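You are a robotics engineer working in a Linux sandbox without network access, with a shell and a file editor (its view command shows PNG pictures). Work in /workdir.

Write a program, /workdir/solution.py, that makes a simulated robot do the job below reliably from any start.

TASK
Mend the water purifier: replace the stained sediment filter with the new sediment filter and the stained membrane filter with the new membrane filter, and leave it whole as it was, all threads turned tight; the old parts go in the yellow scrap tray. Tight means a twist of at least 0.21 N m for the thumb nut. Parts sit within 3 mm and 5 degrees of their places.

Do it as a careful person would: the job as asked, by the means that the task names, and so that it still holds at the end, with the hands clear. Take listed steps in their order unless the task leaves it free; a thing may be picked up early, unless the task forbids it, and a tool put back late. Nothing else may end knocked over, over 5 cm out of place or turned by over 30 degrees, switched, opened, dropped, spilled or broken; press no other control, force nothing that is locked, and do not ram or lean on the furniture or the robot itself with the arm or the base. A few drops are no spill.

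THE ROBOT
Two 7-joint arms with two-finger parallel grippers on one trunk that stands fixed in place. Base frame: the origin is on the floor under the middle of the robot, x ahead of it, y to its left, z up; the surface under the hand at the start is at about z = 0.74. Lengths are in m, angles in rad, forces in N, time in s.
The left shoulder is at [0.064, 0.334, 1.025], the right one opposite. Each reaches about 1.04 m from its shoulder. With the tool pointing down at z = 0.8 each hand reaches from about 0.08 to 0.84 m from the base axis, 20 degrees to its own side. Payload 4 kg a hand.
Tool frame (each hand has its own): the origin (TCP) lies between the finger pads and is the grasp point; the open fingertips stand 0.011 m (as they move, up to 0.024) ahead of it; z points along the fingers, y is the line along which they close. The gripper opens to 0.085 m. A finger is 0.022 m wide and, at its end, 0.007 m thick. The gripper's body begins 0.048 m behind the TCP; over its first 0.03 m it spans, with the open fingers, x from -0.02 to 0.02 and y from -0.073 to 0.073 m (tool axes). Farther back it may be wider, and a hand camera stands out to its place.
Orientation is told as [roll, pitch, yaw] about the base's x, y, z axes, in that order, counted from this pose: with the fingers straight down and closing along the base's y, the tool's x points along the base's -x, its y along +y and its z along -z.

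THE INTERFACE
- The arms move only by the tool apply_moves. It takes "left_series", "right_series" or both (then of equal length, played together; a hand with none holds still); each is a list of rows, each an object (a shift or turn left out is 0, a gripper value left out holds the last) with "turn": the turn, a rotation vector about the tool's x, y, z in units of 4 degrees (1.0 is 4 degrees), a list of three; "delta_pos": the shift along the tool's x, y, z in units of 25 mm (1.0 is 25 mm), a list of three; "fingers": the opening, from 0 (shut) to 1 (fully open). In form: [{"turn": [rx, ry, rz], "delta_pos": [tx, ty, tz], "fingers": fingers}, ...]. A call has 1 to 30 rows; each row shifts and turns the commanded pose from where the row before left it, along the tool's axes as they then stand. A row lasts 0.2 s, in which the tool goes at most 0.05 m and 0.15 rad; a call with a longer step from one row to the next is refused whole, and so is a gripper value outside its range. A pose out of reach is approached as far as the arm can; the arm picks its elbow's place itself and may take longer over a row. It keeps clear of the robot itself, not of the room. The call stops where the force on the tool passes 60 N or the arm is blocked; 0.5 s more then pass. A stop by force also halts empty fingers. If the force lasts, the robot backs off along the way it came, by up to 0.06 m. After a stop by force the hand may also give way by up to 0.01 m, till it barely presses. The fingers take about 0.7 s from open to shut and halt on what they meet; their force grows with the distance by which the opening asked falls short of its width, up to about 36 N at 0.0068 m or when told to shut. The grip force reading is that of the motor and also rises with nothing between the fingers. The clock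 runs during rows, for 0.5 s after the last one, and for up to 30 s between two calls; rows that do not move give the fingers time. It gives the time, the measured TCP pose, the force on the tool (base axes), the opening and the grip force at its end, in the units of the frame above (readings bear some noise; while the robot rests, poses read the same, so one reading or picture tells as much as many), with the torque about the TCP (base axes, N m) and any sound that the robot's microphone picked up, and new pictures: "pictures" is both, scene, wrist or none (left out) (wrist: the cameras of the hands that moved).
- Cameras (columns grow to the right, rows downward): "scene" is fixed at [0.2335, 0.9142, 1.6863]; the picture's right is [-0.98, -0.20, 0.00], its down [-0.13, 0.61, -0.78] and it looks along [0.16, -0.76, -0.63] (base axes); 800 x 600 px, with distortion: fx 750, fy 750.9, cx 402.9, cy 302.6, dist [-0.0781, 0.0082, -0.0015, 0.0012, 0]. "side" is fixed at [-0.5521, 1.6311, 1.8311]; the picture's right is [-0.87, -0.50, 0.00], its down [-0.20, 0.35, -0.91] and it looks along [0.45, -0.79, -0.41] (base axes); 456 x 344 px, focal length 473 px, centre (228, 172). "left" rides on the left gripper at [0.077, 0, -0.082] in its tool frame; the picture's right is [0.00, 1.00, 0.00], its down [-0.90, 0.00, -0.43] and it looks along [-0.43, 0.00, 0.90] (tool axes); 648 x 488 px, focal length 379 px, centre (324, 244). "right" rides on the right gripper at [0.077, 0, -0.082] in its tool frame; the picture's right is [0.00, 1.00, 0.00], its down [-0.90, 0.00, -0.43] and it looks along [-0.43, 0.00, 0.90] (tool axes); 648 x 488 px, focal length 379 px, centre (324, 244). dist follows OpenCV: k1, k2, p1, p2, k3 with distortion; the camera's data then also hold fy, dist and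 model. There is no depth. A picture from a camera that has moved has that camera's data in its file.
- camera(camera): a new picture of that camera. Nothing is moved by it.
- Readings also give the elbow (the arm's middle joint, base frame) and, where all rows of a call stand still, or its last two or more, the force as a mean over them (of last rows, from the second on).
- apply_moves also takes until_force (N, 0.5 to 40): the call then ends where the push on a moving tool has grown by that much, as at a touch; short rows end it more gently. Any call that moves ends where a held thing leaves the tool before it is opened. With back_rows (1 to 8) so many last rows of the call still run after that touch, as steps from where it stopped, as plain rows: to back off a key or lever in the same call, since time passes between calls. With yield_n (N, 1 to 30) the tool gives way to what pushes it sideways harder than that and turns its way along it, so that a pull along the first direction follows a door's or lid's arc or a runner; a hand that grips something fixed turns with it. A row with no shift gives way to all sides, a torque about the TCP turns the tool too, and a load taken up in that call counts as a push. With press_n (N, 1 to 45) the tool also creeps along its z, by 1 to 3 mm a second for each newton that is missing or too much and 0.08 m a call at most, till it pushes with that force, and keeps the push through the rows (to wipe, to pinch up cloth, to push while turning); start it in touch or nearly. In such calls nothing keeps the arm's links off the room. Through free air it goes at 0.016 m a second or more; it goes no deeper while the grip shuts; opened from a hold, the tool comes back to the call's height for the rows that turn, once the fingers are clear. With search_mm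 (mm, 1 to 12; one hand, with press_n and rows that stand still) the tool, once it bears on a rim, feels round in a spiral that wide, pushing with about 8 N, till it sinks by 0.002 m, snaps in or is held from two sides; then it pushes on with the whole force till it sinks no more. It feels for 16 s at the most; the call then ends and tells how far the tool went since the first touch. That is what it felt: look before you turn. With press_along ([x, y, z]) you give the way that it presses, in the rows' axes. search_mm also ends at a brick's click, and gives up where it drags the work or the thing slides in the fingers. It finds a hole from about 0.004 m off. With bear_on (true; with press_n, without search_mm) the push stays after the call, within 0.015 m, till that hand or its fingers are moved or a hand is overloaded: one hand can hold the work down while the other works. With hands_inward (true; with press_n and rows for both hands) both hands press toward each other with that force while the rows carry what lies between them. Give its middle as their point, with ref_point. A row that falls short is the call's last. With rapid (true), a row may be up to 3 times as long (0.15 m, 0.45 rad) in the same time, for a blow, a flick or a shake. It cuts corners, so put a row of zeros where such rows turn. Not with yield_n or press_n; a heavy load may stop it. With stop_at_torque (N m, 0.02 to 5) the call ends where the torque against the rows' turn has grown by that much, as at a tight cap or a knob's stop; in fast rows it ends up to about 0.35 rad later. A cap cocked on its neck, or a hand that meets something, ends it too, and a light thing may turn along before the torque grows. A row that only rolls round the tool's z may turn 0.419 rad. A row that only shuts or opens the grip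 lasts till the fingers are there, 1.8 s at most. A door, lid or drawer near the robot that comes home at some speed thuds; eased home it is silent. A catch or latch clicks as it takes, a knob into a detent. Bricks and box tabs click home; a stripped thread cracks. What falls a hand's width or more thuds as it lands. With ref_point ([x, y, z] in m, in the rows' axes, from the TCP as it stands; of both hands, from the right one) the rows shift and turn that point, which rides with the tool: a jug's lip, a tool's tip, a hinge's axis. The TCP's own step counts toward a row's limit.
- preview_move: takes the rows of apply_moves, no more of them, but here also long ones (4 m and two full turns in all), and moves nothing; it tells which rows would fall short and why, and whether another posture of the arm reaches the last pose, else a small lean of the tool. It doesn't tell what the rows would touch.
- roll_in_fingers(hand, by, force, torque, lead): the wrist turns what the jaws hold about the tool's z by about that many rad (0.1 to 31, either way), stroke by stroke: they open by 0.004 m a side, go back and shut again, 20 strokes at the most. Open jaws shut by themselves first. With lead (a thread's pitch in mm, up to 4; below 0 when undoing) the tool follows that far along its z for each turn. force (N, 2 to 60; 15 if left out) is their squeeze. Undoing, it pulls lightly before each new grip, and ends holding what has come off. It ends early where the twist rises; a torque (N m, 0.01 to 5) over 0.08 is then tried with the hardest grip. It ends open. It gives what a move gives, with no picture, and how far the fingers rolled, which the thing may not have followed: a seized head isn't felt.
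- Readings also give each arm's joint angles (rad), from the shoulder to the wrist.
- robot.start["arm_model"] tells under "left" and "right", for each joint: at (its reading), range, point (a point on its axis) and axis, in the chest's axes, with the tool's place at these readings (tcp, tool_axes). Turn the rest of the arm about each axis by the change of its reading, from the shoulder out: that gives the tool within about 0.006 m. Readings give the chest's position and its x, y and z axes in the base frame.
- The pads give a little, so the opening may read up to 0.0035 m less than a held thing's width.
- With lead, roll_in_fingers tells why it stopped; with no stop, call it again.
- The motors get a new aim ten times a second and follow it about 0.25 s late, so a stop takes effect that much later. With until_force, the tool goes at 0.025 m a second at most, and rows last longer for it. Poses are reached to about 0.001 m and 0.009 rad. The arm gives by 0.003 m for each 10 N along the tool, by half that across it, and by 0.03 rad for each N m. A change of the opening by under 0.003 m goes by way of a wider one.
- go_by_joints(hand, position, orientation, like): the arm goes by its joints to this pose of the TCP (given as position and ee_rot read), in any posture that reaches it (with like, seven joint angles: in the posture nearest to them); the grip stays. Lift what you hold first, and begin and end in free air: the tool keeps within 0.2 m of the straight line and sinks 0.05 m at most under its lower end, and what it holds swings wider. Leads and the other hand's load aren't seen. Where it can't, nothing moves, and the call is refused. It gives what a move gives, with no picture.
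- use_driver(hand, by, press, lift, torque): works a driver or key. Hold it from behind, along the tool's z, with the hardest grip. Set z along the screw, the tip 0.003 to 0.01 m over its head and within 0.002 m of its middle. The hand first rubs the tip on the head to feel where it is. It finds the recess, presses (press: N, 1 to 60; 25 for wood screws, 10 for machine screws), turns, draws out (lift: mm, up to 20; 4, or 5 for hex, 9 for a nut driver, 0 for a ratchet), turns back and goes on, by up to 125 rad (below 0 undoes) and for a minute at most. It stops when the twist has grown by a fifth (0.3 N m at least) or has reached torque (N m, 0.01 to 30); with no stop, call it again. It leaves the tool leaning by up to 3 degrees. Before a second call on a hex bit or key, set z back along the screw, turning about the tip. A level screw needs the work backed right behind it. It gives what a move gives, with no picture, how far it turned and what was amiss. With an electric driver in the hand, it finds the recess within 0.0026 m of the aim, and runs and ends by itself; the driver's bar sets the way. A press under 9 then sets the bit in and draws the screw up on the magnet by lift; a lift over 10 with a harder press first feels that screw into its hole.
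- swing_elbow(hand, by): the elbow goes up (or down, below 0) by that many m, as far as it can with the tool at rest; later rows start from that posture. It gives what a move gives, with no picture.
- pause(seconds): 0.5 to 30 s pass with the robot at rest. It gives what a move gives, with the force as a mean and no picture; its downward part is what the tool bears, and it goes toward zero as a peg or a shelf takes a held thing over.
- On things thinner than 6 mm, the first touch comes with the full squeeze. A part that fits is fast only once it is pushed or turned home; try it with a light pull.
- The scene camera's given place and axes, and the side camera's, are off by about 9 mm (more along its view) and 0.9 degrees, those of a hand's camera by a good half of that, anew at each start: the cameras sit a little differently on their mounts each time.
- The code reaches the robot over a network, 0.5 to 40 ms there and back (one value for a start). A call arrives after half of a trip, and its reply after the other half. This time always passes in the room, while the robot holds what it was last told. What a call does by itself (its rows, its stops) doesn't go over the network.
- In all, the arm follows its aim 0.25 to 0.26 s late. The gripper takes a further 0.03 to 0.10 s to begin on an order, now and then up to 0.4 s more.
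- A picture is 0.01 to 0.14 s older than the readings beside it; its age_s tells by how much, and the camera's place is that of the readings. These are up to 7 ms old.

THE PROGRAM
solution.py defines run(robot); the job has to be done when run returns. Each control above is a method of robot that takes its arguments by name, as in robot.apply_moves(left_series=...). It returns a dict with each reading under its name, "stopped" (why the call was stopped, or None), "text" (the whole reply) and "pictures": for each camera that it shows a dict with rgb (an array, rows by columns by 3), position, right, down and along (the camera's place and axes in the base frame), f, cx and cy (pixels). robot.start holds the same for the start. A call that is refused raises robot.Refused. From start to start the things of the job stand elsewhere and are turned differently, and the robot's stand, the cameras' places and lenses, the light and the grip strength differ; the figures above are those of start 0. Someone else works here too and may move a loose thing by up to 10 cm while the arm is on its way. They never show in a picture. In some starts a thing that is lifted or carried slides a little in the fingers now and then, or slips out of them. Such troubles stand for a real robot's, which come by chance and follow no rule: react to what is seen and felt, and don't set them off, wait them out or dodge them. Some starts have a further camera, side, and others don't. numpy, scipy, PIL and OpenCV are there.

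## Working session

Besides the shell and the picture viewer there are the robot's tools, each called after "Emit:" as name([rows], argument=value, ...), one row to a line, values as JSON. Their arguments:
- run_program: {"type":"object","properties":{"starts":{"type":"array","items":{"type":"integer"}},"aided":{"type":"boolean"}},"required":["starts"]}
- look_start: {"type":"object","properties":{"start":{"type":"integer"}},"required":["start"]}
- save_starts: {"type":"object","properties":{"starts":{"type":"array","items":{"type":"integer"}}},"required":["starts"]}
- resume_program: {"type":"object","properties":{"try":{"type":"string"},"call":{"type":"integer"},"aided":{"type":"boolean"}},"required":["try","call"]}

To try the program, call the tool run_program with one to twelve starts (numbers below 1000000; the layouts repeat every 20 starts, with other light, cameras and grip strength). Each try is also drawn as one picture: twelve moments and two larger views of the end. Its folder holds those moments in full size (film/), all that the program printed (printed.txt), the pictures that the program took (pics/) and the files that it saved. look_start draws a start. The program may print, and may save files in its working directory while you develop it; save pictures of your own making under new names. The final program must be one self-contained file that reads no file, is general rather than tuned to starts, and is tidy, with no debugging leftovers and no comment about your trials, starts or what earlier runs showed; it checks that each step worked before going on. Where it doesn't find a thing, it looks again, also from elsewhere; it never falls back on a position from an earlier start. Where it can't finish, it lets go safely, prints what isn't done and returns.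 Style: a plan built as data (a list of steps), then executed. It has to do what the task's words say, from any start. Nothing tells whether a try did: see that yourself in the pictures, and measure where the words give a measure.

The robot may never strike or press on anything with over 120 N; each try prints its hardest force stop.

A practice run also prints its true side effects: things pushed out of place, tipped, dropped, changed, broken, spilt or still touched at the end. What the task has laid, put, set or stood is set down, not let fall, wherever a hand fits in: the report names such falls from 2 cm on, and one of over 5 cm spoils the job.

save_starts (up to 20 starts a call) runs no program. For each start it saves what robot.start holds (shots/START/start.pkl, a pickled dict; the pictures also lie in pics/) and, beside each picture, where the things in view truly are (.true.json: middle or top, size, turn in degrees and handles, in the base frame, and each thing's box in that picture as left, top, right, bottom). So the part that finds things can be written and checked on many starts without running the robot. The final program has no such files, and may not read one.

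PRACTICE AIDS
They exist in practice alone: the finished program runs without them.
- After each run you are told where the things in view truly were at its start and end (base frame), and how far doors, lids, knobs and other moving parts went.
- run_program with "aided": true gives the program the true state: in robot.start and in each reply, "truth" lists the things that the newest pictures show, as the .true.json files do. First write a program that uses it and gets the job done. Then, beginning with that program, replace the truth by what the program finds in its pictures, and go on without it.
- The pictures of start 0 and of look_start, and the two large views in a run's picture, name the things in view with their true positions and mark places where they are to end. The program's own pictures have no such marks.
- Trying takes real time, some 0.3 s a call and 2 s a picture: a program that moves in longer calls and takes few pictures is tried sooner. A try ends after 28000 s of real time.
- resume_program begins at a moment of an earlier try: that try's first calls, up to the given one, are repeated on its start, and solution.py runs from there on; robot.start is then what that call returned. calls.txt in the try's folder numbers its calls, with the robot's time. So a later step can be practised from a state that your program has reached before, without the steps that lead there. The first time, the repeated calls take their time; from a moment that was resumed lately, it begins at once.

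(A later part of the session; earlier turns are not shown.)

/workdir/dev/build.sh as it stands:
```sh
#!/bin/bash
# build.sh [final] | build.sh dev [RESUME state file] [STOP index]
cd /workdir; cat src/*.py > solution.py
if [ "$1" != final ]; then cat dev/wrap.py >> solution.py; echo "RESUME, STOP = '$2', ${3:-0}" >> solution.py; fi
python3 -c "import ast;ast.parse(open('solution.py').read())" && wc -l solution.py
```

```bash
cd /workdir; grep -v "rows\|joints" runs/048_start4/log.txt | cut -c1-200 | head -120
```

```text
 198   45.9 STEP 0 put_in second pipe cpu 0
 204  439.0 LOOK right 
 207  445.3 LOOK right 
 210  451.1 LOOK right 
 210  451.1   fit second pipe sup 0.00 moved [0. 0. 0.] at [ 500.1 -232.9  908. ] -105.1 err [ -39.9 -146.9   -0.5] -0.1 tilt 0
 210  451.1   fit second pipe sup 0.67 moved [ 4.2 -5.1 -0. ] at [254.2  83.9 740. ] -75.1 err [ 0.2 -0.1 -0.5] -0.1 tilt 180
 210  451.1   fit second pipe sup 0.09 moved [ 3.9 -8.3  0. ] at [403.9  50.7 740. ] 2.9 err [149.9 -33.3  -0.4] 77.9 tilt 180
 210  451.1   fit second pipe sup 0.37 moved [ 2.6 -5.3  0. ] at [234.6  23.7 740. ] -141.8 err [-19.4 -60.3  -0.4] -66.8 tilt 180
 210  451.1   fit second pipe sup 0.28 moved [-1.   4.6 -0. ] at [258.   66.6 740. ] -74.2 err [  4.  -17.4  -0.5] 0.8 tilt 180
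 210  451.1   fit second pipe sup 0.13 moved [-11.2   6.6 -12.3] at [295.8 206.6 735.7] -82.3 err [ 45.8 119.1  -5.7] -7.3 tilt 180
 210  451.1   fit second pipe sup 0.67 moved [ -4.7  -5.6 -12. ] at [254.3  80.4 736. ] -74.9 err [ 0.5 -2.4 -4.5] 0.1 tilt 180
 210  451.1   fit second pipe sup 0.03 moved [-19.4  -3.  -12.4] at [203.6 -52.  735.6] -88.9 err [ -44.6 -136.5   -6. ] -13.9 tilt 180
 210  451.1   fit second pipe sup 0.10 moved [-9.5 -9.8  9.6] at [219.5 271.2 757.6] -91.3 err [-31.  185.9  16.7] -16.3 tilt 180
 210  451.1   fit second pipe sup 0.10 moved [-9.8 -8.6  4.3] at [300.2 -30.6 909.3] -87.5 err [  49.3 -112.4  168.4] -12.5 tilt 180
 210  451.1   fit second pipe sup 0.10 moved [12.7 13.9 38.6] at [322.7  15.9 943.6] -86.4 err [ 69.3 -66.1 203. ] -11.4 tilt 180
 210  451.1   fit second pipe sup 0.11 moved [ 4.4  1.7 -1.8] at [341.4  12.7 903.2] 15.6 err [ 85.2 -73.  162.5] -89.4 tilt 180
 210  451.1   fit second pipe sup 0.07 moved [ 2.8  1.8 -4.6] at [417.8  45.8 900.4] -69.2 err [-123.1  132.9   -8.1] 35.8 tilt 0
 210  451.1   fit second pipe' sup 0.30 moved [ 3.7 -6.8  0. ] at [253.7  85.2 740. ] 105.5 err [ 6.8  3.2 -5.4] 0.5 tilt 180
 210  451.1   fit second pipe' sup 0.02 moved [ 0.1 -2.3 -0. ] at [418.1 188.7 740. ] -83.7 err [156.7 103.8  -5.4] -8.7 tilt 180
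 210  451.1   fit second pipe' sup 0.13 moved [-8.   2.6  0. ] at [275.  283.6 740. ] 173.5 err [ 21.9 207.   -5.4] 68.5 tilt 180
 210  451.1   fit second pipe' sup 0.12 moved [6.  4.9 0. ] at [232.   36.9 740. ] 41.6 err [-17.1 -52.6  -5.4] -63.4 tilt 180
 210  451.1   fit second pipe' sup 0.24 moved [-0.6 -2.6 -4.9] at [252.4  80.4 743.1] -75.3 err [-6.  -3.8 -0.6] -0.3 tilt 180
 210  451.1   fit second pipe' sup 0.13 moved [-7.8  5.6 17.8] at [227.2  31.6 765.8] -154.3 err [-26.4 -47.9  22.1] -79.3 tilt 180
 210  451.1   fit second pipe' sup 0.16 moved [ 2.9 -2.3  3.4] at [324.9 239.7 751.4] -97.6 err [ 60.6 158.    2.3] -22.6 tilt 180
 210  451.1   fit second pipe' sup 0.15 moved [-2.2  7.4  4.8] at [322.8 276.4 752.8] -115.0 err [ 66.8 193.4   9.7] -40.0 tilt 180
 210  451.1   fit second pipe' sup 0.17 moved [ -5.2  -7.4 -23.6] at [316.8   9.6 881.4] 42.1 err [ 69.9 -77.8 135.7] -62.9 tilt 180
 210  451.1   fit second pipe' sup 0.03 moved [5.9 6.2 0.7] at [312.9   5.2 905.7] -86.9 err [ 52.1 -78.7 160.7] -11.9 tilt 180
 210  451.1   fit second pipe' sup 0.20 moved [ 5.7  4.2 12. ] at [336.7   3.2 917. ] -132.4 err [ 74.6 -77.4 170.4] -57.4 tilt 180
 210  451.1   fit second pipe' sup 0.00 moved [-22.6 -30.5 -53.2] at [329.4 -37.5 851.8] -119.8 err [  68.2 -115.7  104.7] -44.8 tilt 180
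 210  451.1   fit second pipe'' sup 0.85 moved [ 0.9 -2.   0. ] at [253.9  84.  740. ] -75.0 err [-0.1 -0.  -0.5] 0.0 tilt 180
 210  451.1   fit second pipe'' sup 0.12 moved [-2.4  0.9 -0. ] at [418.6 188.9 740. ] -89.8 err [164.6 104.9  -0.6] -14.8 tilt 180
 210  451.1   fit second pipe'' sup 0.39 moved [ 5.1 -8.6  0. ] at [234.1  23.4 740. ] -141.2 err [-19.9 -60.6  -0.5] -66.2 tilt 180
 210  451.1   fit second pipe'' sup 0.34 moved [-4.9 -3.6  0. ] at [215.1 145.4 740. ] -40.3 err [-38.9  61.4  -0.5] 34.7 tilt 180
 210  451.1   fit second pipe'' sup 0.86 moved [ 0.7 -2.  -7.1] at [253.7  84.  740.9] -75.0 err [-0.2  0.   0.3] 0.0 tilt 180
 210  451.1   fit second pipe'' sup 0.09 moved [  5.7   5.2 -15. ] at [423.7 190.2 733. ] -89.5 err [166.5 105.9  -7.9] -14.5 tilt 180
 210  451.1   fit second pipe'' sup 0.21 moved [-7.7  1.3 32.4] at [398.3 210.3 780.4] -122.1 err [144.7 126.2  39.8] -47.1 tilt 180
 210  451.1   fit second pipe'' sup 0.07 moved [  5.2  18.  -16.2] at [423.2 182.  731.8] -89.5 err [168.5  97.9  -8.8] -14.5 tilt 180
 210  451.1   fit second pipe'' sup 0.10 moved [-2.7  0.2 -3.9] at [319.3   2.2 901.1] -149.6 err [ 64.1 -82.7 160.5] -74.6 tilt 180
 210  451.1   fit second pipe'' sup 0.04 moved [ 7.5 -3.6 -8.1] at [425.5  31.4 896.9] -55.9 err [-116.7  117.   -11.9] 49.1 tilt 0
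 210  451.1   fit second pipe'' sup 0.05 moved [-11.9 -12.6 -16.1] at [337.1 -22.6 888.9] -100.6 err [  84.2 -101.   147.2] -25.6 tilt 180
 210  451.1   fit second pipe'' sup 0.09 moved [11.4  9.2 42.8] at [318.4  -6.8 947.8] -86.5 err [ 61.2 -89.8 206.9] -11.5 tilt 180
 210  451.1   fit new sediment filter sup 0.87 moved [-0.1 -0.2  0. ] at [433.7  38.  740. ] -44.9 err [-1.3  1.   0. ] 0.0 tilt 0
 210  451.1   fit new membrane filter sup 0.71 moved [-0.1  0.5 -0. ] at [329.4  -5.7 740. ] 0.0 err [-0.6  0.3 -0. ] 0.0 tilt 0
 212  467.1    r grip [253.9  84.  989.8] rot [0.002, 0.0, -1.311] F [-0.5, -0.2, 0.2] M [-0.03, 0.01, 0.03] w 0.0319 elb [  8 -15 141]
 214  468.1 LOOK right 
 214  468.1   fit second pipe'' sup 0.86 moved [ 0.2 -0.1 -0. ] at [254.1  83.9 740. ] -75.0 err [ 0.1 -0.1 -0.5] -0.0 tilt 180
 214  468.1   fit new sediment filter sup 0.72 moved [ 0.2 -0.   0. ] at [433.9  37.9 740. ] -44.9 err [-1.1  0.9  0. ] 0.0 tilt 0
 214  468.1   fit new membrane filter sup 0.83 moved [-0.1  0.2 -0. ] at [329.3  -5.5 740. ] -0.0 err [-0.7  0.5 -0. ] 0.0 tilt 0
 217  474.9 LOOK right 
 217  474.9   fit second pipe'' sup 0.91 moved [ 0.2 -0.5 -0. ] at [254.3  83.4 740. ] -75.1 err [ 0.3 -0.6 -0.5] -0.1 tilt 180
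 217  474.9   fit second pipe'' sup 0.90 moved [-0.1  0.2  0. ] at [254.2  83.6 740. ] -75.0 err [ 0.2 -0.4 -0.5] -0.0 tilt 180
 220  481.3    r grip [254.3  82.9 768.3] rot [0.0, -0.002, -1.311] F [0.0, -0.1, -0.1] M [0.01, 0.02, 0.02] w 0.0139 elb [ 11  -5 133]
 226  498.6 LOOK right held second pipe err [-0.3 -0.1 -1. ] 0.1 tilt 180
 226  498.6   fit scrap tray sup 0.68 moved [-0.  -0.4  0. ] at [ 483.6 -456.1  740. ] -82.9 err [-0.4 -0.1 18.5] 0.1 tilt None
 230  511.8    r grip [ 343.9 -294.7  768.2] rot [0.0, 0.002, 0.527] F [-0.3, 0.2, 0.8] M [-0.02, 0.0, 0.01] w 0.0318 elb [ 26 -15 134]
 233  515.1 LOOK right 
 233  515.1   fit second pipe'' sup 0.87 moved [-0.6  0.1 -0. ] at [ 342.7 -294.9  740. ] 30.2 err [-0.3  0.1 -0.6] 0.2 tilt 180
 236  530.7 LOOK right 
 239  537.3 LOOK right 
 242  542.6 LOOK right 
 242  542.6   fit second pipe sup 0.08 moved [ 2.6 -0.8 -6.4] at [ 502.7 -233.7  901.6] -99.7 err [ -37.8 -144.4   -7.2] 5.3 tilt 0
 242  542.6   fit second pipe sup 0.00 moved [0.1 3.5 0. ] at [ 475.1 -324.5  740. ] -16.5 err [132.1 -29.5  -0.4] -46.5 tilt 180
 242  542.6   fit second pipe sup 0.10 moved [-2.9 -6.  -0. ] at [ 220.1 -145.   740. ] 90.2 err [-122.9  150.    -0.5] 60.2 tilt 180
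 242  542.6   fit second pipe sup 0.33 moved [ 3.3 -1.   0. ] at [ 442.3 -272.   740. ] 74.8 err [99.3 23.  -0.4] 44.8 tilt 180
 242  542.6   fit second pipe sup 0.12 moved [ 1.1 -2.6  0. ] at [ 206.1 -291.6  740. ] 91.6 err [-136.9    3.4   -0.4] 61.6 tilt 180
 242  542.6   fit second pipe sup 0.49 moved [-1.7  9.8 -1.4] at [ 470.3 -318.2  746.6] -19.5 err [125.3 -26.6   5.6] -49.5 tilt 180
 242  542.6   fit second pipe sup 0.05 moved [-19.5  -6.  -28.8] at [ 188.5 -292.   719.2] 90.4 err [-145.6    2.9  -24.2] 60.4 tilt 180
 242  542.6   fit second pipe sup 0.07 moved [-13.5  -3.9   6.7] at [ 194.5 -265.9  754.7] 89.6 err [-140.3   29.2   11.7] 59.6 tilt 180
 242  542.6   fit second pipe sup 0.04 moved [  2.3   9.8 -19.3] at [ 504.3 -327.2  728.7] -16.3 err [161.5 -36.2 -12.4] -46.3 tilt 180
 242  542.6   fit second pipe sup 0.19 moved [ 2.9  7.7 15.8] at [ 474.9 -326.3  790.8] -15.4 err [129.4 -35.2  49.6] -45.4 tilt 180
 242  542.6   fit second pipe sup 0.09 moved [-1.1  7.4 11.4] at [ 491.9 -332.6  786.4] -19.0 err [146.8 -44.4  44.1] -49.0 tilt 180
 242  542.6   fit second pipe sup 0.00 moved [ 12.1  19.  -27.6] at [ 535.1 -294.   747.4] 75.5 err [188.8  -0.9   6.4] 45.5 tilt 180
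 242  542.6   fit second pipe sup 0.19 moved [  0.5   6.3 -34.5] at [ 514.5 -333.7  740.5] 71.3 err [173.3 -39.5  -0.1] 41.3 tilt 180
 242  542.6   fit second pipe sup 0.19 moved [ 0.6  3.3 -4.6] at [ 460.6 -222.7  900.4] 86.3 err [ -79.3 -136.6   -8. ] 11.3 tilt 0
 242  542.6   fit second pipe sup 0.13 moved [  7.5 -19.6   5.2] at [ 470.5 -266.6  910.2] 84.9 err [ -75.  -173.8   -1.2] 9.9 tilt 0
 242  542.6   fit second pipe sup 0.05 moved [ 12.2   1.  -17.9] at [ 514.2 -315.   887.1] 74.9 err [168.2 -19.3 146.3] 44.9 tilt 180
 242  542.6   fit second pipe sup 0.06 moved [-1.7  6.9 -6.6] at [ 446.3 -306.1  898.4] 76.7 err [103.7 -12.8 157.8] 46.7 tilt 180
 242  542.6   fit second pipe' sup 0.02 moved [-1.4  5.2 -0. ] at [ 209.6 -181.8  740. ] 83.5 err [-126.   112.3   -5.4] 53.5 tilt 180
 242  542.6   fit second pipe' sup 0.07 moved [-4.3  5.9 -0. ] at [ 203.7 -292.1  740. ] 90.6 err [-131.8    3.    -5.4] 60.6 tilt 180
 242  542.6   fit second pipe' sup 0.37 moved [-3.9 -3.  -0. ] at [ 342.1 -295.   740. ] -149.7 err [-4.7  6.5 -5.4] 0.3 tilt 180
 242  542.6   fit second pipe' sup 0.10 moved [-4.2 -7.2 -0. ] at [ 203.8 -251.2  740. ] 89.4 err [-131.8   43.7   -5.4] 59.4 tilt 180
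 242  542.6   fit second pipe' sup 0.36 moved [-2.7  2.1 15. ] at [ 463.3 -181.9  763. ] 75.5 err [128.2 110.6  16.8] 45.5 tilt 180
 242  542.6   fit second pipe' sup 0.42 moved [4.  8.8 7.4] at [ 440.  -268.2  755.4] 75.0 err [104.3  23.    9.4] 45.0 tilt 180
 242  542.6   fit second pipe' sup 0.80 moved [-1.8 -0.6  5.3] at [ 449.2 -235.6  753.3] 74.9 err [113.8  57.2   7.5] 44.9 tilt 180
 242  542.6   fit second pipe' sup 0.08 moved [-17.4  -2.5 -14.8] at [ 199.6 -177.5  733.2] 90.2 err [-132.   117.9  -17.5] 60.2 tilt 180
 242  542.6   fit second pipe' sup 0.00 moved [ -0.    8.  -18.6] at [ 472.  -323.   756.4] 160.1 err [132.1 -20.9  10.8] -49.9 tilt 180
 242  542.6   fit second pipe' sup 0.01 moved [  1.8   9.5 -11.9] at [ 542.8 -261.5  763.1] -105.2 err [190.9  36.1  15.9] 44.8 tilt 180
 242  542.6   fit second pipe' sup 0.28 moved [-4.7  2.7  0.6] at [ 497.3 -337.3  775.6] 165.9 err [159.2 -38.   30.9] -44.1 tilt 180
 242  542.6   fit second pipe' sup 0.09 moved [12.5  1.6  5.8] at [ 469.5 -311.4  780.8] 133.5 err [129.1  -9.9  35.7] -76.5 tilt 180
 242  542.6   fit second pipe' sup 0.05 moved [ 3.6  0.6 -3.3] at [ 487.6 -267.4  901.7] 173.9 err [ -52.1 -175.   -11. ] -81.1 tilt 0
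 242  542.6   fit second pipe' sup 0.24 moved [-2.6 -3.3  5.8] at [ 469.4 -226.3  910.8] -103.1 err [ -78.3 -138.1   -3. ] 1.9 tilt 0
 242  542.6   fit second pipe' sup 0.24 moved [  1.8  -3.7 -15.1] at [ 467.8 -202.7  889.9] -76.3 err [ -77.9 -120.3  -23. ] 28.7 tilt 0
 242  542.6   fit second pipe' sup 0.07 moved [-1.4 -0.2  0.6] at [ 449.6 -298.2  905.6] -103.8 err [ 97.9  -2.  159. ] 46.2 tilt 180
 242  542.6   fit second pipe'' sup 0.83 moved [2.6 0.  0. ] at [ 342.6 -295.   740. ] 30.3 err [-0.4  0.  -0.5] 0.3 tilt 180
 242  542.6   fit second pipe'' sup 0.17 moved [-1.4  0.8 -0. ] at [ 203.6 -306.2  740. ] 90.3 err [-139.4  -11.2   -0.6] 60.3 tilt 180
 242  542.6   fit second pipe'' sup 0.07 moved [ 0.5  7.4 -0. ] at [ 208.5 -185.6  740. ] 90.5 err [-134.5  109.4   -0.6] 60.5 tilt 180
 242  542.6   fit second pipe'' sup 0.10 moved [ 0.1  3.5 -0. ] at [ 205.1 -324.5  740. ] 95.4 err [-137.9  -29.5   -0.6] 65.4 tilt 180
 242  542.6   fit second pipe'' sup 0.90 moved [ 0.1 -3.  -6.1] at [ 343.1 -295.   741.9] 30.3 err [-0.1  0.2  1.3] 0.3 tilt 180
 242  542.6   fit second pipe'' sup 0.07 moved [-15.7  -5.7 -29.9] at [ 192.3 -306.7  718.1] 104.6 err [-148.8  -11.6  -22.6] 74.6 tilt 180
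 242  542.6   fit second pipe'' sup 0.06 moved [-10.    1.9 -18.4] at [ 201.  -200.1  729.6] 90.7 err [-140.    95.   -11.1] 60.7 tilt 180
 242  542.6   fit second pipe'' sup 0.05 moved [-18.3   5.3 -24.6] at [ 192.7 -139.7  723.4] 91.9 err [-141.7  151.2  -20.8] 61.9 tilt 180
 242  542.6   fit second pipe'' sup 0.16 moved [-1.9 -0.5  7.5] at [ 497.1 -322.5  782.5] 49.8 err [153.9 -27.6  42. ] 19.8 tilt 180
 242  542.6   fit second pipe'' sup 0.17 moved [ -0.6   0.3 -14.8] at [ 471.4 -324.7  760.2] -15.8 err [127.5 -24.7  18.8] -45.8 tilt 180
 242  542.6   fit second pipe'' sup 0.00 moved [  3.   15.9 -27.9] at [ 484.  -165.1  747.1] 67.8 err [ -48.9  -79.9 -163.4] -7.2 tilt 0
 242  542.6   fit second pipe'' sup 0.08 moved [ -6.3   5.5 -19.1] at [ 513.7 -334.5  755.9] -6.6 err [171.2 -40.5  15.3] -36.6 tilt 180
 242  542.6   fit second pipe'' sup 0.14 moved [ 4.3  1.9 -9. ] at [ 476.3 -182.1  896. ] -54.8 err [-60.8 -94.9 -12.9] 50.2 tilt 0
 242  542.6   fit second pipe'' sup 0.12 moved [-2.9  1.7 -8.2] at [ 463.1 -206.3  896.8] 98.1 err [ -72.  -119.5  -12.6] 23.1 tilt 0
 242  542.6   fit second pipe'' sup 0.05 moved [ -0.7  -6.3 -15.3] at [ 489.3 -358.3  889.7] 92.8 err [148.1 -63.1 149.1] 62.8 tilt 180
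 242  542.6   fit second pipe'' sup 0.07 moved [ 4.  -3.2 -7.8] at [ 464.  -238.2  897.2] 94.2 err [ -74.6 -150.9  -11.5] 19.2 tilt 0
 244  558.0    r grip [ 367.7 -262.8  989.6] rot [-0.004, -0.002, 2.1] F [0.0, 0.0, 0.5] M [-0.02, 0.01, 0.05] w 0.0338 elb [  8 -21 143]
 246  559.0 LOOK right 
 246  559.0   fit second pipe'' sup 0.74 moved [-0.5  0.1 -0. ] at [ 342.1 -294.9  740. ] 30.0 err [-0.9  0.1 -0.5] -0.0 tilt 180
 249  565.3 LOOK right 
 249  565.3   fit second pipe'' sup 0.72 moved [-0.  -0.1 -0. ] at [ 342.1 -295.   740. ] 30.0 err [-0.9  0.  -0.5] 0.0 tilt 180
 249  565.3   fit second pipe'' sup 0.72 moved [ 0.  0. -0.] at [ 342.1 -294.9  740. ] 30.0 err [-0.9  0.1 -0.5] -0.0 tilt 180
 253  577.4    r grip [ 367.5 -262.2  777.8] rot [0.003, 0.963, 2.096] F [-2.0, -1.8, 6.4] M [-0.03, 0.03, -0.02] w 0.0188 elb [ 14   2 124]
 262  598.3 LOOK right held second pipe err [ 0.7 -1.7  0.2] -0.2 tilt 126
 262  598.3   fit new membrane filter sup 0.87 moved [-0.6 -0.2  0. ] at [328.8  -5.9 740. ] -0.0 err [-1.2  0.1 -0. ] 0.0 tilt 0
 268  617.5    r grip [ 250.1 -108.1  766.7] rot [-0.005, -0.609, -1.044] F [-0.1, 0.8, 0.3] M [0.01, 0.03, 0.0] w 0.0337 elb [  8  -3 132]
 274  626.7 LOOK right 
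```

```bash
cd /workdir; grep -v "rows\|joints" runs/048_start4/log.txt | awk '$1>268' | grep -v "sup 0\.[0-4]" | cut -c1-180 | head -60; cat src/f_bench.py
```

```text
 274  626.7 LOOK right 
 274  626.7   fit second pipe' sup 0.62 moved [-0.7  1.2 -0. ] at [ 297.6 -114.7  740. ] -149.7 err [-0.1 -0.3  0.6] 0.3 tilt 90
 277  632.7 LOOK right 
 280  639.8 LOOK right 
 283  645.1 LOOK right 
 283  645.1   fit second pipe sup 0.52 moved [  2.4   1.2 -15.8] at [ 291.4 -107.8  732.2] -150.7 err [-0.2 -3.3 -2.9] -0.7 tilt 90
 283  645.1   fit second pipe' sup 0.65 moved [2.6 3.5 0. ] at [ 297.6 -114.5  740. ] -149.9 err [-0.2 -0.   0.6] 0.1 tilt 90
 283  645.1   fit second pipe' sup 0.76 moved [-1.1  1.8 -8.2] at [ 296.9 -113.2  739.8] -149.7 err [-0.3  0.2  1.2] 0.3 tilt 90
 283  645.1   fit new membrane filter sup 0.81 moved [-0.2 -0.  -0. ] at [329.1  -5.7 740. ] 0.0 err [-0.9  0.3 -0. ] 0.0 tilt 0
 285  663.2    r grip [ 297.8 -114.5  990.1] rot [0.002, 0.0, -2.614] F [0.1, 0.5, -0.4] M [0.04, -0.02, 0.02] w 0.032 elb [  2 -21 143]
 287  664.2 LOOK right 
 287  664.2   fit second pipe' sup 0.75 moved [-0.7  0.9 -0. ] at [ 296.9 -113.6  740. ] -151.2 err [-0.7  0.9  0.6] -1.2 tilt 90
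 287  664.2   fit new membrane filter sup 0.65 moved [ 0.5 -0.8  0. ] at [329.7  -6.4 740. ] -0.0 err [-0.3 -0.4 -0. ] 0.0 tilt 0
 290  670.9 LOOK right 
 290  670.9   fit second pipe' sup 0.78 moved [-0.1 -0.6 -0. ] at [ 296.9 -114.2  740. ] -151.4 err [-0.7  0.3  0.6] -1.4 tilt 90
 290  670.9   fit second pipe' sup 0.70 moved [ 0.2 -0.   0. ] at [ 297.1 -114.2  740. ] -150.8 err [-0.5  0.3  0.6] -0.8 tilt 90
 293  677.5    r grip [ 297.9 -114.6  766.9] rot [0.004, -0.004, -2.632] F [0.5, -0.1, -0.2] M [0.03, -0.02, -0.01] w 0.014 elb [ 13  -6 134]
 299  687.2 LOOK right held second pipe err [-0.3  0.2  0.3] -0.3 tilt 90
 305  705.6    r grip [ 355.9 -237.8  772.1] rot [1.131, -0.002, -2.618] F [-0.7, -0.2, -0.1] M [0.01, -0.03, 0.03] w 0.0189 elb [ 11   5 120]
 312  725.2 LOOK right 
 315  731.7 LOOK right 
 318  737.2 LOOK right 
 318  737.2   fit second pipe sup 0.75 moved [-3.9 -1.4 -0. ] at [ 354.1 -236.4  740. ] -145.2 err [ 0.1  0.6 -0.5] -0.2 tilt 0
 318  737.2   fit second pipe sup 0.79 moved [-0.5 -3.5 -0. ] at [ 441.5 -274.5  740. ] -106.2 err [ 87.5 -37.5  -0.5] 38.8 tilt 0
 318  737.2   fit second pipe sup 0.78 moved [-2.2 -4.  -7.7] at [ 355.8 -239.   740.3] -144.9 err [ 0.7 -0.4 -0.2] 0.1 tilt 0
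 318  737.2   fit second pipe sup 0.82 moved [  5.8  -2.7 -13.5] at [ 468.8 -321.7  734.5] 164.8 err [113.7 -85.7  -6.1] -50.2 tilt 0
 318  737.2   fit second pipe' sup 0.96 moved [ 5.8  3.2 -6.4] at [ 468.8 -324.8  741.6] 164.3 err [115.9 -80.2  -3.9] -50.7 tilt 0
 320  754.1    r grip [ 353.9 -236.3  989.7] rot [0.004, 0.0, -2.536] F [0.1, -0.2, -0.1] M [-0.04, 0.01, 0.0] w 0.0395 elb [  7 -22 143]
 322  755.1 LOOK right 
 322  755.1   fit second pipe sup 0.73 moved [-1.3 -1.  -0. ] at [ 352.9 -237.4  740. ] -145.0 err [-1.1 -0.4 -0.5] -0.0 tilt 0
 326  764.5 LOOK right 
 326  764.5   fit second pipe sup 0.66 moved [ 0.3 -0.2 -0. ] at [ 353.1 -237.6  740. ] -145.0 err [-0.9 -0.6 -0.5] -0.0 tilt 0
 326  764.5   fit second pipe sup 0.65 moved [-0.   0.1 -0. ] at [ 353.1 -237.6  740. ] -145.1 err [-0.9 -0.6 -0.5] -0.1 tilt 0
 329  769.1    r grip [ 354.6 -237.3  767.7] rot [0.002, -0.002, -2.527] F [0.4, -1.2, 0.0] M [-0.01, 0.0, -0.04] w 0.0138 elb [ 24 -13 135]
 334  777.0 LOOK right held second pipe err [ 0.2 -1.5 -1.1] -0.2 tilt 0
 334  777.0   fit purifier sup 0.75 moved [-0.1  0.   0. ] at [ 519.9 -159.5  740. ] -105.1 err [-0.1  0.5 -0. ] -0.1 tilt 0
 338  780.2 LOOK right held second pipe err [-0.6 -1.7 -1. ] -0.2 tilt 0
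 338  780.2   fit purifier sup 0.73 moved [ 0.1 -0.5 -0. ] at [ 520. -160.  740.] -105.1 err [ 0. -0. -0.] -0.1 tilt 0
 338  780.2   fit purifier sup 0.74 moved [-0.   0.1 -0. ] at [ 520.  -159.9  740. ] -105.1 err [-0.   0.1 -0. ] -0.1 tilt 0
 351  802.7    r grip [ 500.7 -232.8  935.5] rot [-0.002, 0.0, -1.836] F [0.1, -0.2, 0.9] M [0.0, -0.01, -0.01] w 0.0406 elb [ 22 -19 139]
 353  805.0    r grip [ 501.9 -231.9  989.7] rot [0.0, 0.0, -1.836] F [-0.1, -0.2, 0.3] M [-0.02, -0.01, 0.03] w 0.0 elb [ 20 -21 140]
 357  811.3 STEP 1 withdraw cpu 57
 358  812.5    r grip [ 500.1 -231.9  988.9] rot [0.002, 0.002, -1.836] F [-0.3, 0.8, 0.1] M [-0.04, -0.01, -0.02] w 0.04 elb [ 20 -20 140]
 359  817.1 PRINT The purifier is mended.
 359  817.1 END cpu 57
# ---------------------------------------------------------------- the bench

SURE = 0.35                     # the share of its edges that must show for a thing to count as found
HEMMED = -0.12                  # a hold with less ease than this is out of the question
LEDGES = (0.035, 0.165)         # heights over the table at which a fallen thing may come to rest on others


def footprint(kind):
    """Points that cover a thing from above."""
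    low, high = kind.corners().min(0), kind.corners().max(0)
    return lattice(np.linspace(low[0], high[0], int((high - low)[0] / 0.016) + 2), np.linspace(low[1], high[1], 3))


def nearest_yaw(kind, pose, yaw):
    """The yaw, nearest to this one, at which a thing of this kind looks as it does at this pose."""
    return yaw + wrap(heading(pose) - yaw, kind.period) if kind.period else yaw


def presses(thing):
    """Ways to press the shut fingers on a thing, flat or with an edge of their tips; each with its cost."""
    top = (0, 0, TABLE + height_map([thing])[around(thing.pose, CELL)].max(initial=0) - thing.pose[2, 3])
    return [(0.06 * abs(pitch), Hold(slanted(top, FINGERTIP, pitch=pitch) @ frame((0.011 * np.sign(pitch), 0, 0)),
                                     0.0, 0.0, YAWS, tight=True)) for pitch in (0, -0.3, 0.3, -0.6, 0.6)]


class Bench:
    """The things of the job: where they are, and where there is room."""

    def __init__(self):
        self.base = Thing('purifier', [BASE])
        self.tray = Thing('scrap tray', [TRAY])
        self.table = None
        parts = [('stained sediment filter', filter_kinds('orange', 'brown'), SLOTS['orange'], 0.03),
                 ('carbon filter', filter_kinds('green', 'white'), SLOTS['green'], 0.03),
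                 ('stained membrane filter', filter_kinds('blue', 'brown'), SLOTS['blue'], 0.03),
                 ('polishing filter', filter_kinds('purple', 'white'), SLOTS['purple'], 0.03),
                 ('clamp plate', [PLATE, PLATE_TIPPED], 0, 0.155),
                 ('first nut', NUTS, -STUD, 0.165), ('second nut', NUTS, STUD, 0.165),
                 ('first pipe', PIPES, -0.076, 0.168), ('second pipe', PIPES, 0.076, 0.168)]
        self.seats = {name: level(x, 0, z) for name, _, x, z in parts}
        things = [self.base, self.tray] + [Thing(name, kinds, self.base, self.seats[name]) for name, kinds, *_ in parts]
        for use, colour in (('sediment', 'orange'), ('membrane', 'blue')):
            things.append(Thing(f'new {use} filter', filter_kinds(colour, 'white')))
            self.seats[f'new {use} filter'] = self.seats[f'stained {use} filter']
        self.things = {thing.name: thing for thing in things}

    @property
    def scene(self):
        """The things whose place is known, but for those in a hand."""
        return [thing for thing in self.things.values()
                if not (thing.lost or isinstance(thing.holder, Arm) or thing.holder and thing.holder.lost)]

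    def besides(self, thing):
        return [other for other in self.scene if thing not in (other, other.holder)]

    def seat(self, thing):
        return self.base.pose @ self.seats[thing.name]

    def gap(self, thing):
        """How far above its seat a part is."""
        return (thing.pose - self.seat(thing))[2, 3]

    def over_seat(self, thing):
        """Whether a part stands upright in its seat, or on top of it."""
        seat = self.seat(thing)
        askew = nearest_yaw(thing.kind, thing.pose, heading(seat)) - heading(seat)
        return thing.kind is thing.kinds[0] and apart(thing.pose, seat) < 0.008 and abs(askew) < 0.15

    def in_tray(self, thing):
        corners = transform(np.linalg.inv(self.tray.pose) @ thing.pose, thing.kind.corners())
        return (np.abs(corners[:, :2]) < (0.08, 0.105)).all() and corners[:, 2].min() < 0.012

    # ---- finding

    def guesses(self, thing, views, within, fallen):
        """Where a thing may be: its kind and pose, the play to fit it with, and how much the guess is favoured."""
        kinds, last, near = thing.kinds if fallen else [thing.kind], thing.local, around(thing.local, within)
        parts = [other for other in self.things.values() if other.holder is thing]
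        near &= self.table.top if self.table else True
        floors = [(TABLE, near, ON_TABLE, 0.0)]
        if fallen:
            heights = height_map(self.besides(thing))
            floors.append((TABLE + 0.008, near, PROPPED, -0.15))
            for z in LEDGES:
                ledge = ndimage.binary_dilation((heights > 0) & (np.abs(heights - z) < 0.02), disc(0.02))
                floors.append((TABLE + z, near & ledge, PROPPED, -0.15))
            yield kinds[0], self.seat(thing), PROPPED, -0.1
        else:
            yield kinds[0], last, ON_TABLE, 0.15
        for kind in kinds:
            for floor, allowed, play, favour in floors:
                for pose in candidates(kind, parts, views, self.besides(thing), floor, allowed):
                    for turn in np.arange(kind.tries) * 2 * np.pi / kind.tries:
                        yield kind, level(*pose[:3, 3], nearest_yaw(kind, pose, heading(last)) + turn), play, favour

    def stands_out(self, thing, views):
        """Whether a thing is clear of all that it cannot have pushed aside, and shows enough edges of its own."""
        others, corners = self.besides(thing), thing.kind.solids[0].corners()
        core = transform(thing.body, (corners + corners.mean(0)) / 2)
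        firm = [other for other in others if not other.loose or thing.kinds in (NUTS, other.kinds)]
        if any(solid.contains(transform(np.linalg.inv(other.body), core)).any()
               for other in firm for solid in other.kind.solids if solid.paint != 'steel'):
            return False
        own = []
        for view in views:
            points, normals, steps = view.expected_edges([thing], self.scene)
            if len(points):
                clear = view.found_edges(points, normals, steps, 2, thing.kind.faint)[1]
                own += list((clear > 0.5) & ~view.steps(view.project(points), 3 * normals, others)[1])
        return sum(own) > 0.4 * len(own) + 5

    def locate(self, thing, views, within=np.inf, least=SURE, fallen=False):
        """Find a loose thing within some distance of where it was. Gives whether it was found."""
        best, last, outcome = 0.0, thing.local, (thing.kind, thing.local, thing.lost)
        thing.lost = False
        for thing.kind, thing.local, play, favour in self.guesses(thing, views, within, fallen):
            support = fit(thing, views, self.scene, play)
            needed = 0.6 * least if favour > 0 and apart(thing.local, last) < 0.003 else least
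            if support > max(needed, best - favour) and (favour > 0 or self.stands_out(thing, views)):
                best, outcome = support + favour, (thing.kind, thing.local, False)
                if favour > 0 and support > 0.55:
                    break
        thing.kind, thing.local, thing.lost = outcome
        if best and fallen and self.over_seat(thing):
            thing.put(shifted(self.seat(thing), (0, 0, max(self.gap(thing), 0))), self.base)
        return best > 0

    def locate_neighbours(self, thing, views):
        """Find again the parts around a fallen thing, which it may have knocked away."""
        for other in self.besides(thing):
            if other.loose and not all(view.hides(other, self.besides(thing)) for view in views):
                if apart(other.pose, thing.pose) < 0.2 and not self.locate(other, views, 0.0, least=0.5):
                    self.locate(other, views, 0.12, least=0.45, fallen=True)

    def review(self, view, target):
        """Compare a view with what is known, and fix the target's place by it. Gives the things that have moved."""
        moved = []
        for thing in self.scene:
            before, large = thing.local, thing.kind not in NUTS + PIPES
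            if thing is target:
                thing.lost = not (self.locate(thing, [view], 0.13) or view.hides(thing, self.scene))
            elif large and thing.holder is None and view.shows(thing, self.scene):
                if fit(thing, [view], self.scene) < SURE:
                    thing.local = before
                    thing.lost = self.locate(thing, [view], 0.13, least=0.5) and apart(thing.local, before) > 0.015
            if thing.lost or apart(thing.local, before) > 0.015:
                moved.append(thing)
            elif thing is not target:
                thing.local = before
        return moved

    # ---- room

    def ease(self, arm, hold, room, places, stances):
        """How freely the hand can have a hold on a thing: a score for each of its centred poses at each place."""
        hand, scores = hand_points(hold.opening), []
        for stance in stances:
            tool = stance @ hold.tool
            yaw, way, points = heading(tool), tool[:2, 2], transform(tool, hand)
            score = -0.002 * (arm.strain(places, yaw) + arm.lean_strain(places, way))
            for snag in arm.snags:
                alike, same_lean = np.cos(yaw - heading(snag)), np.hypot(*(way - snag[:2, 2])) < 0.1
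                near = np.hypot(*(places - snag[:2, 3]).T) < 0.05 + 0.03 * np.hypot(*snag[:2, 2])
                score -= (0.03 + 0.02 * same_lean + 0.02 * alike ** 2 + 0.01 * alike) * near
            to_wall = places[:, 1] + points[:, 1].min() - self.table.wall
            points = points[points[:, 2] < max(TABLE + 0.22, tool[2, 3])]
            points[:, 2] = np.maximum(points[:, 2] - 0.004, stance[2, 3] + 0.006)
            gap = np.minimum(room.gap(places, points), to_wall).clip(max=0.024)
            scores.append(score + gap + 4 * (gap - 0.008).clip(max=0) + 12 * gap.clip(max=0)
                          + 0.3 * lookup(self.table.to_clutter, places, points[:, :2]).clip(max=0.024))
        return np.array(scores)

    def room_around(self, thing, without=None):
        """The room that the other things leave for taking hold of one."""
        others = [] if thing.holder is self.base else [other for other in self.besides(thing) if other is not without]
        return Room(others, TRAY.top * (height_map([] if self.in_tray(thing) else [self.tray]) > 0))

    def way_in(self, arm, thing, options=None, goal=None, without=None):
        """The best of some holds on a thing, each with its cost: gives its ease, the hold, and how far it is turned."""
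        fitted, room, hold = thing.holder is self.base, self.room_around(thing, without), thing.kind.hold
        best = (-np.inf, None, None)
        for cost, hold in options or [(0.0, hold), *([] if fitted else hold.variants())]:
            if best[0] + cost < 0.03:
                turns = np.array((0, np.pi) if fitted and thing.kind is not NUT else hold.turns)
                stances = [centred(thing.footing) @ level(0, 0, 0, turn) for turn in turns]
                score = self.ease(arm, hold, room, thing.pose[None, :2, 3], stances)[:, 0] - cost
                if thing.kind is thing.kinds[0] and thing.kind.period and goal is not None:
                    score -= 0.002 * arm.strain(goal[:2, 3], heading(goal) + turns)
                if score.max() > best[0]:
                    best = score.max(), hold, turns[score.argmax()]
        return best

    def hindrance(self, arm, thing):
        """The loose neighbour without which the hand gets at a thing, if there is one."""
        scores = {None: max(HEMMED, self.way_in(arm, thing)[0] + 0.02)}
        for other in self.besides(thing):
            if other.loose and self.way_in(arm, other)[0] > HEMMED:
                scores[other] = self.way_in(arm, thing, without=other)[0]
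        return max(scores, key=scores.get)

    def way_out(self, arm, thing):
        """The shift that best draws a thing, and the hand that presses on it, out of a tight place."""
        room, stance, shifts = self.room_around(thing), centred(thing.footing), ring(0.05, 24)
        press = replace(arm.hold, tool=np.linalg.inv(thing.footing) @ arm.pose)
        outline = transform(stance, np.insert(footprint(thing.kind), 2, 0.008, axis=1))
        score = 0
        for share in np.linspace(0.2, 1, 5):
            places = thing.pose[:2, 3] + share * shifts
            gap = np.minimum(room.gap(places, outline), lookup(distance_to(~self.table.top), places, outline[:, :2]))
            score += 5 * gap.clip(max=0.02) + self.ease(arm, press, room, places, [stance])[0]
        stances = [stance @ level(0, 0, 0, turn) for turn in thing.kind.hold.turns]
        return shifts[np.argmax(score + 3 * self.ease(arm, thing.kind.hold, room, places, stances).max(0))]

    def free_spot(self, thing, arms, taken=0.0):
        """Where on the table the first arm best sets a thing down: in reach of all the arms, and off taken heights."""
        room = Room(self.besides(thing), np.maximum(taken, 0.16 * (height_map([self.tray]) > 0)))
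        floor = np.minimum(distance_to(~self.table.bare) + 0.01, distance_to(room.heights > 0))
        places = lattice(XS[XS < 0.8][::3], YS[::3])
        places = places[lookup(floor, places, np.zeros((1, 2))) > 0.01]
        for arm in arms:
            places = places[(arm.headroom(thing, places) > 0.01) & (arm.leeway(places) > 0.03)]
        if not len(places):
            raise Trouble(f'there is no room to put the {thing.name} down')
        holds = {hold: hold for hold in [thing.kind.slant or thing.kind.hold]}
        if thing.holder in arms:
            holds[thing.holder.hold] = replace(thing.holder.hold, tool=np.linalg.inv(thing.local))
        stances = [level(0, 0, TABLE, yaw) for yaw in YAWS]
        gap = np.array([lookup(floor, places, turned(footprint(thing.kind), yaw)) for yaw in YAWS])
        score = (2 * gap.clip(max=0.02) + 0.5 * gap.clip(max=0.04) - (gap < 0.004)
                 + np.min([self.ease(arms[0], hold, room, places, stances) for hold in holds.values()], axis=0)
                 + 0.25 * np.minimum(arms[-1].leeway(places), places[:, 1] - self.table.wall - 0.07).clip(max=0.1)
                 - 0.02 * np.linalg.norm(places - self.seat(thing)[:2, 3], axis=1))
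        yaw, place = np.unravel_index(score.argmax(), score.shape)
        if gap[yaw, place] < 0.004:
            raise Trouble(f'there is no room to put the {thing.name} down')
        return level(*places[place], TABLE, YAWS[yaw])

    def scrap_spot(self, thing, arm):
        """Where an arm best stands a filter in the tray: in the middle of either half, if that is free."""
        room = Room([other for other in self.scene if other is not self.tray], 0.0)
        inside = lattice(np.linspace(-0.04, 0.04, 5), np.linspace(-0.064, 0.064, 9))
        places, floor = self.tray.pose[:2, 3] + turned(inside, heading(self.tray.pose)), TABLE + 0.004
        score = (self.ease(arm, thing.kind.hold, room, places, [level(0, 0, floor, yaw) for yaw in YAWS])
                 + 2 * lookup(distance_to(room.heights > 0), places, ring(0.026)).clip(max=0.03)
                 - (arm.headroom(thing, places) < 0)
                 - 0.2 * np.hypot(inside[:, 0], np.abs(inside[:, 1]) - 0.048))
        yaw, place = np.unravel_index(score.argmax(), score.shape)
        return level(*places[place], floor, YAWS[yaw])
```

```bash
cd /workdir; cp -r src src_v048; dev/build.sh final; awk 'length>120' src/*.py; cp solution.py dev/solution_v048_final.py
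```

```text
1749 solution.py
```

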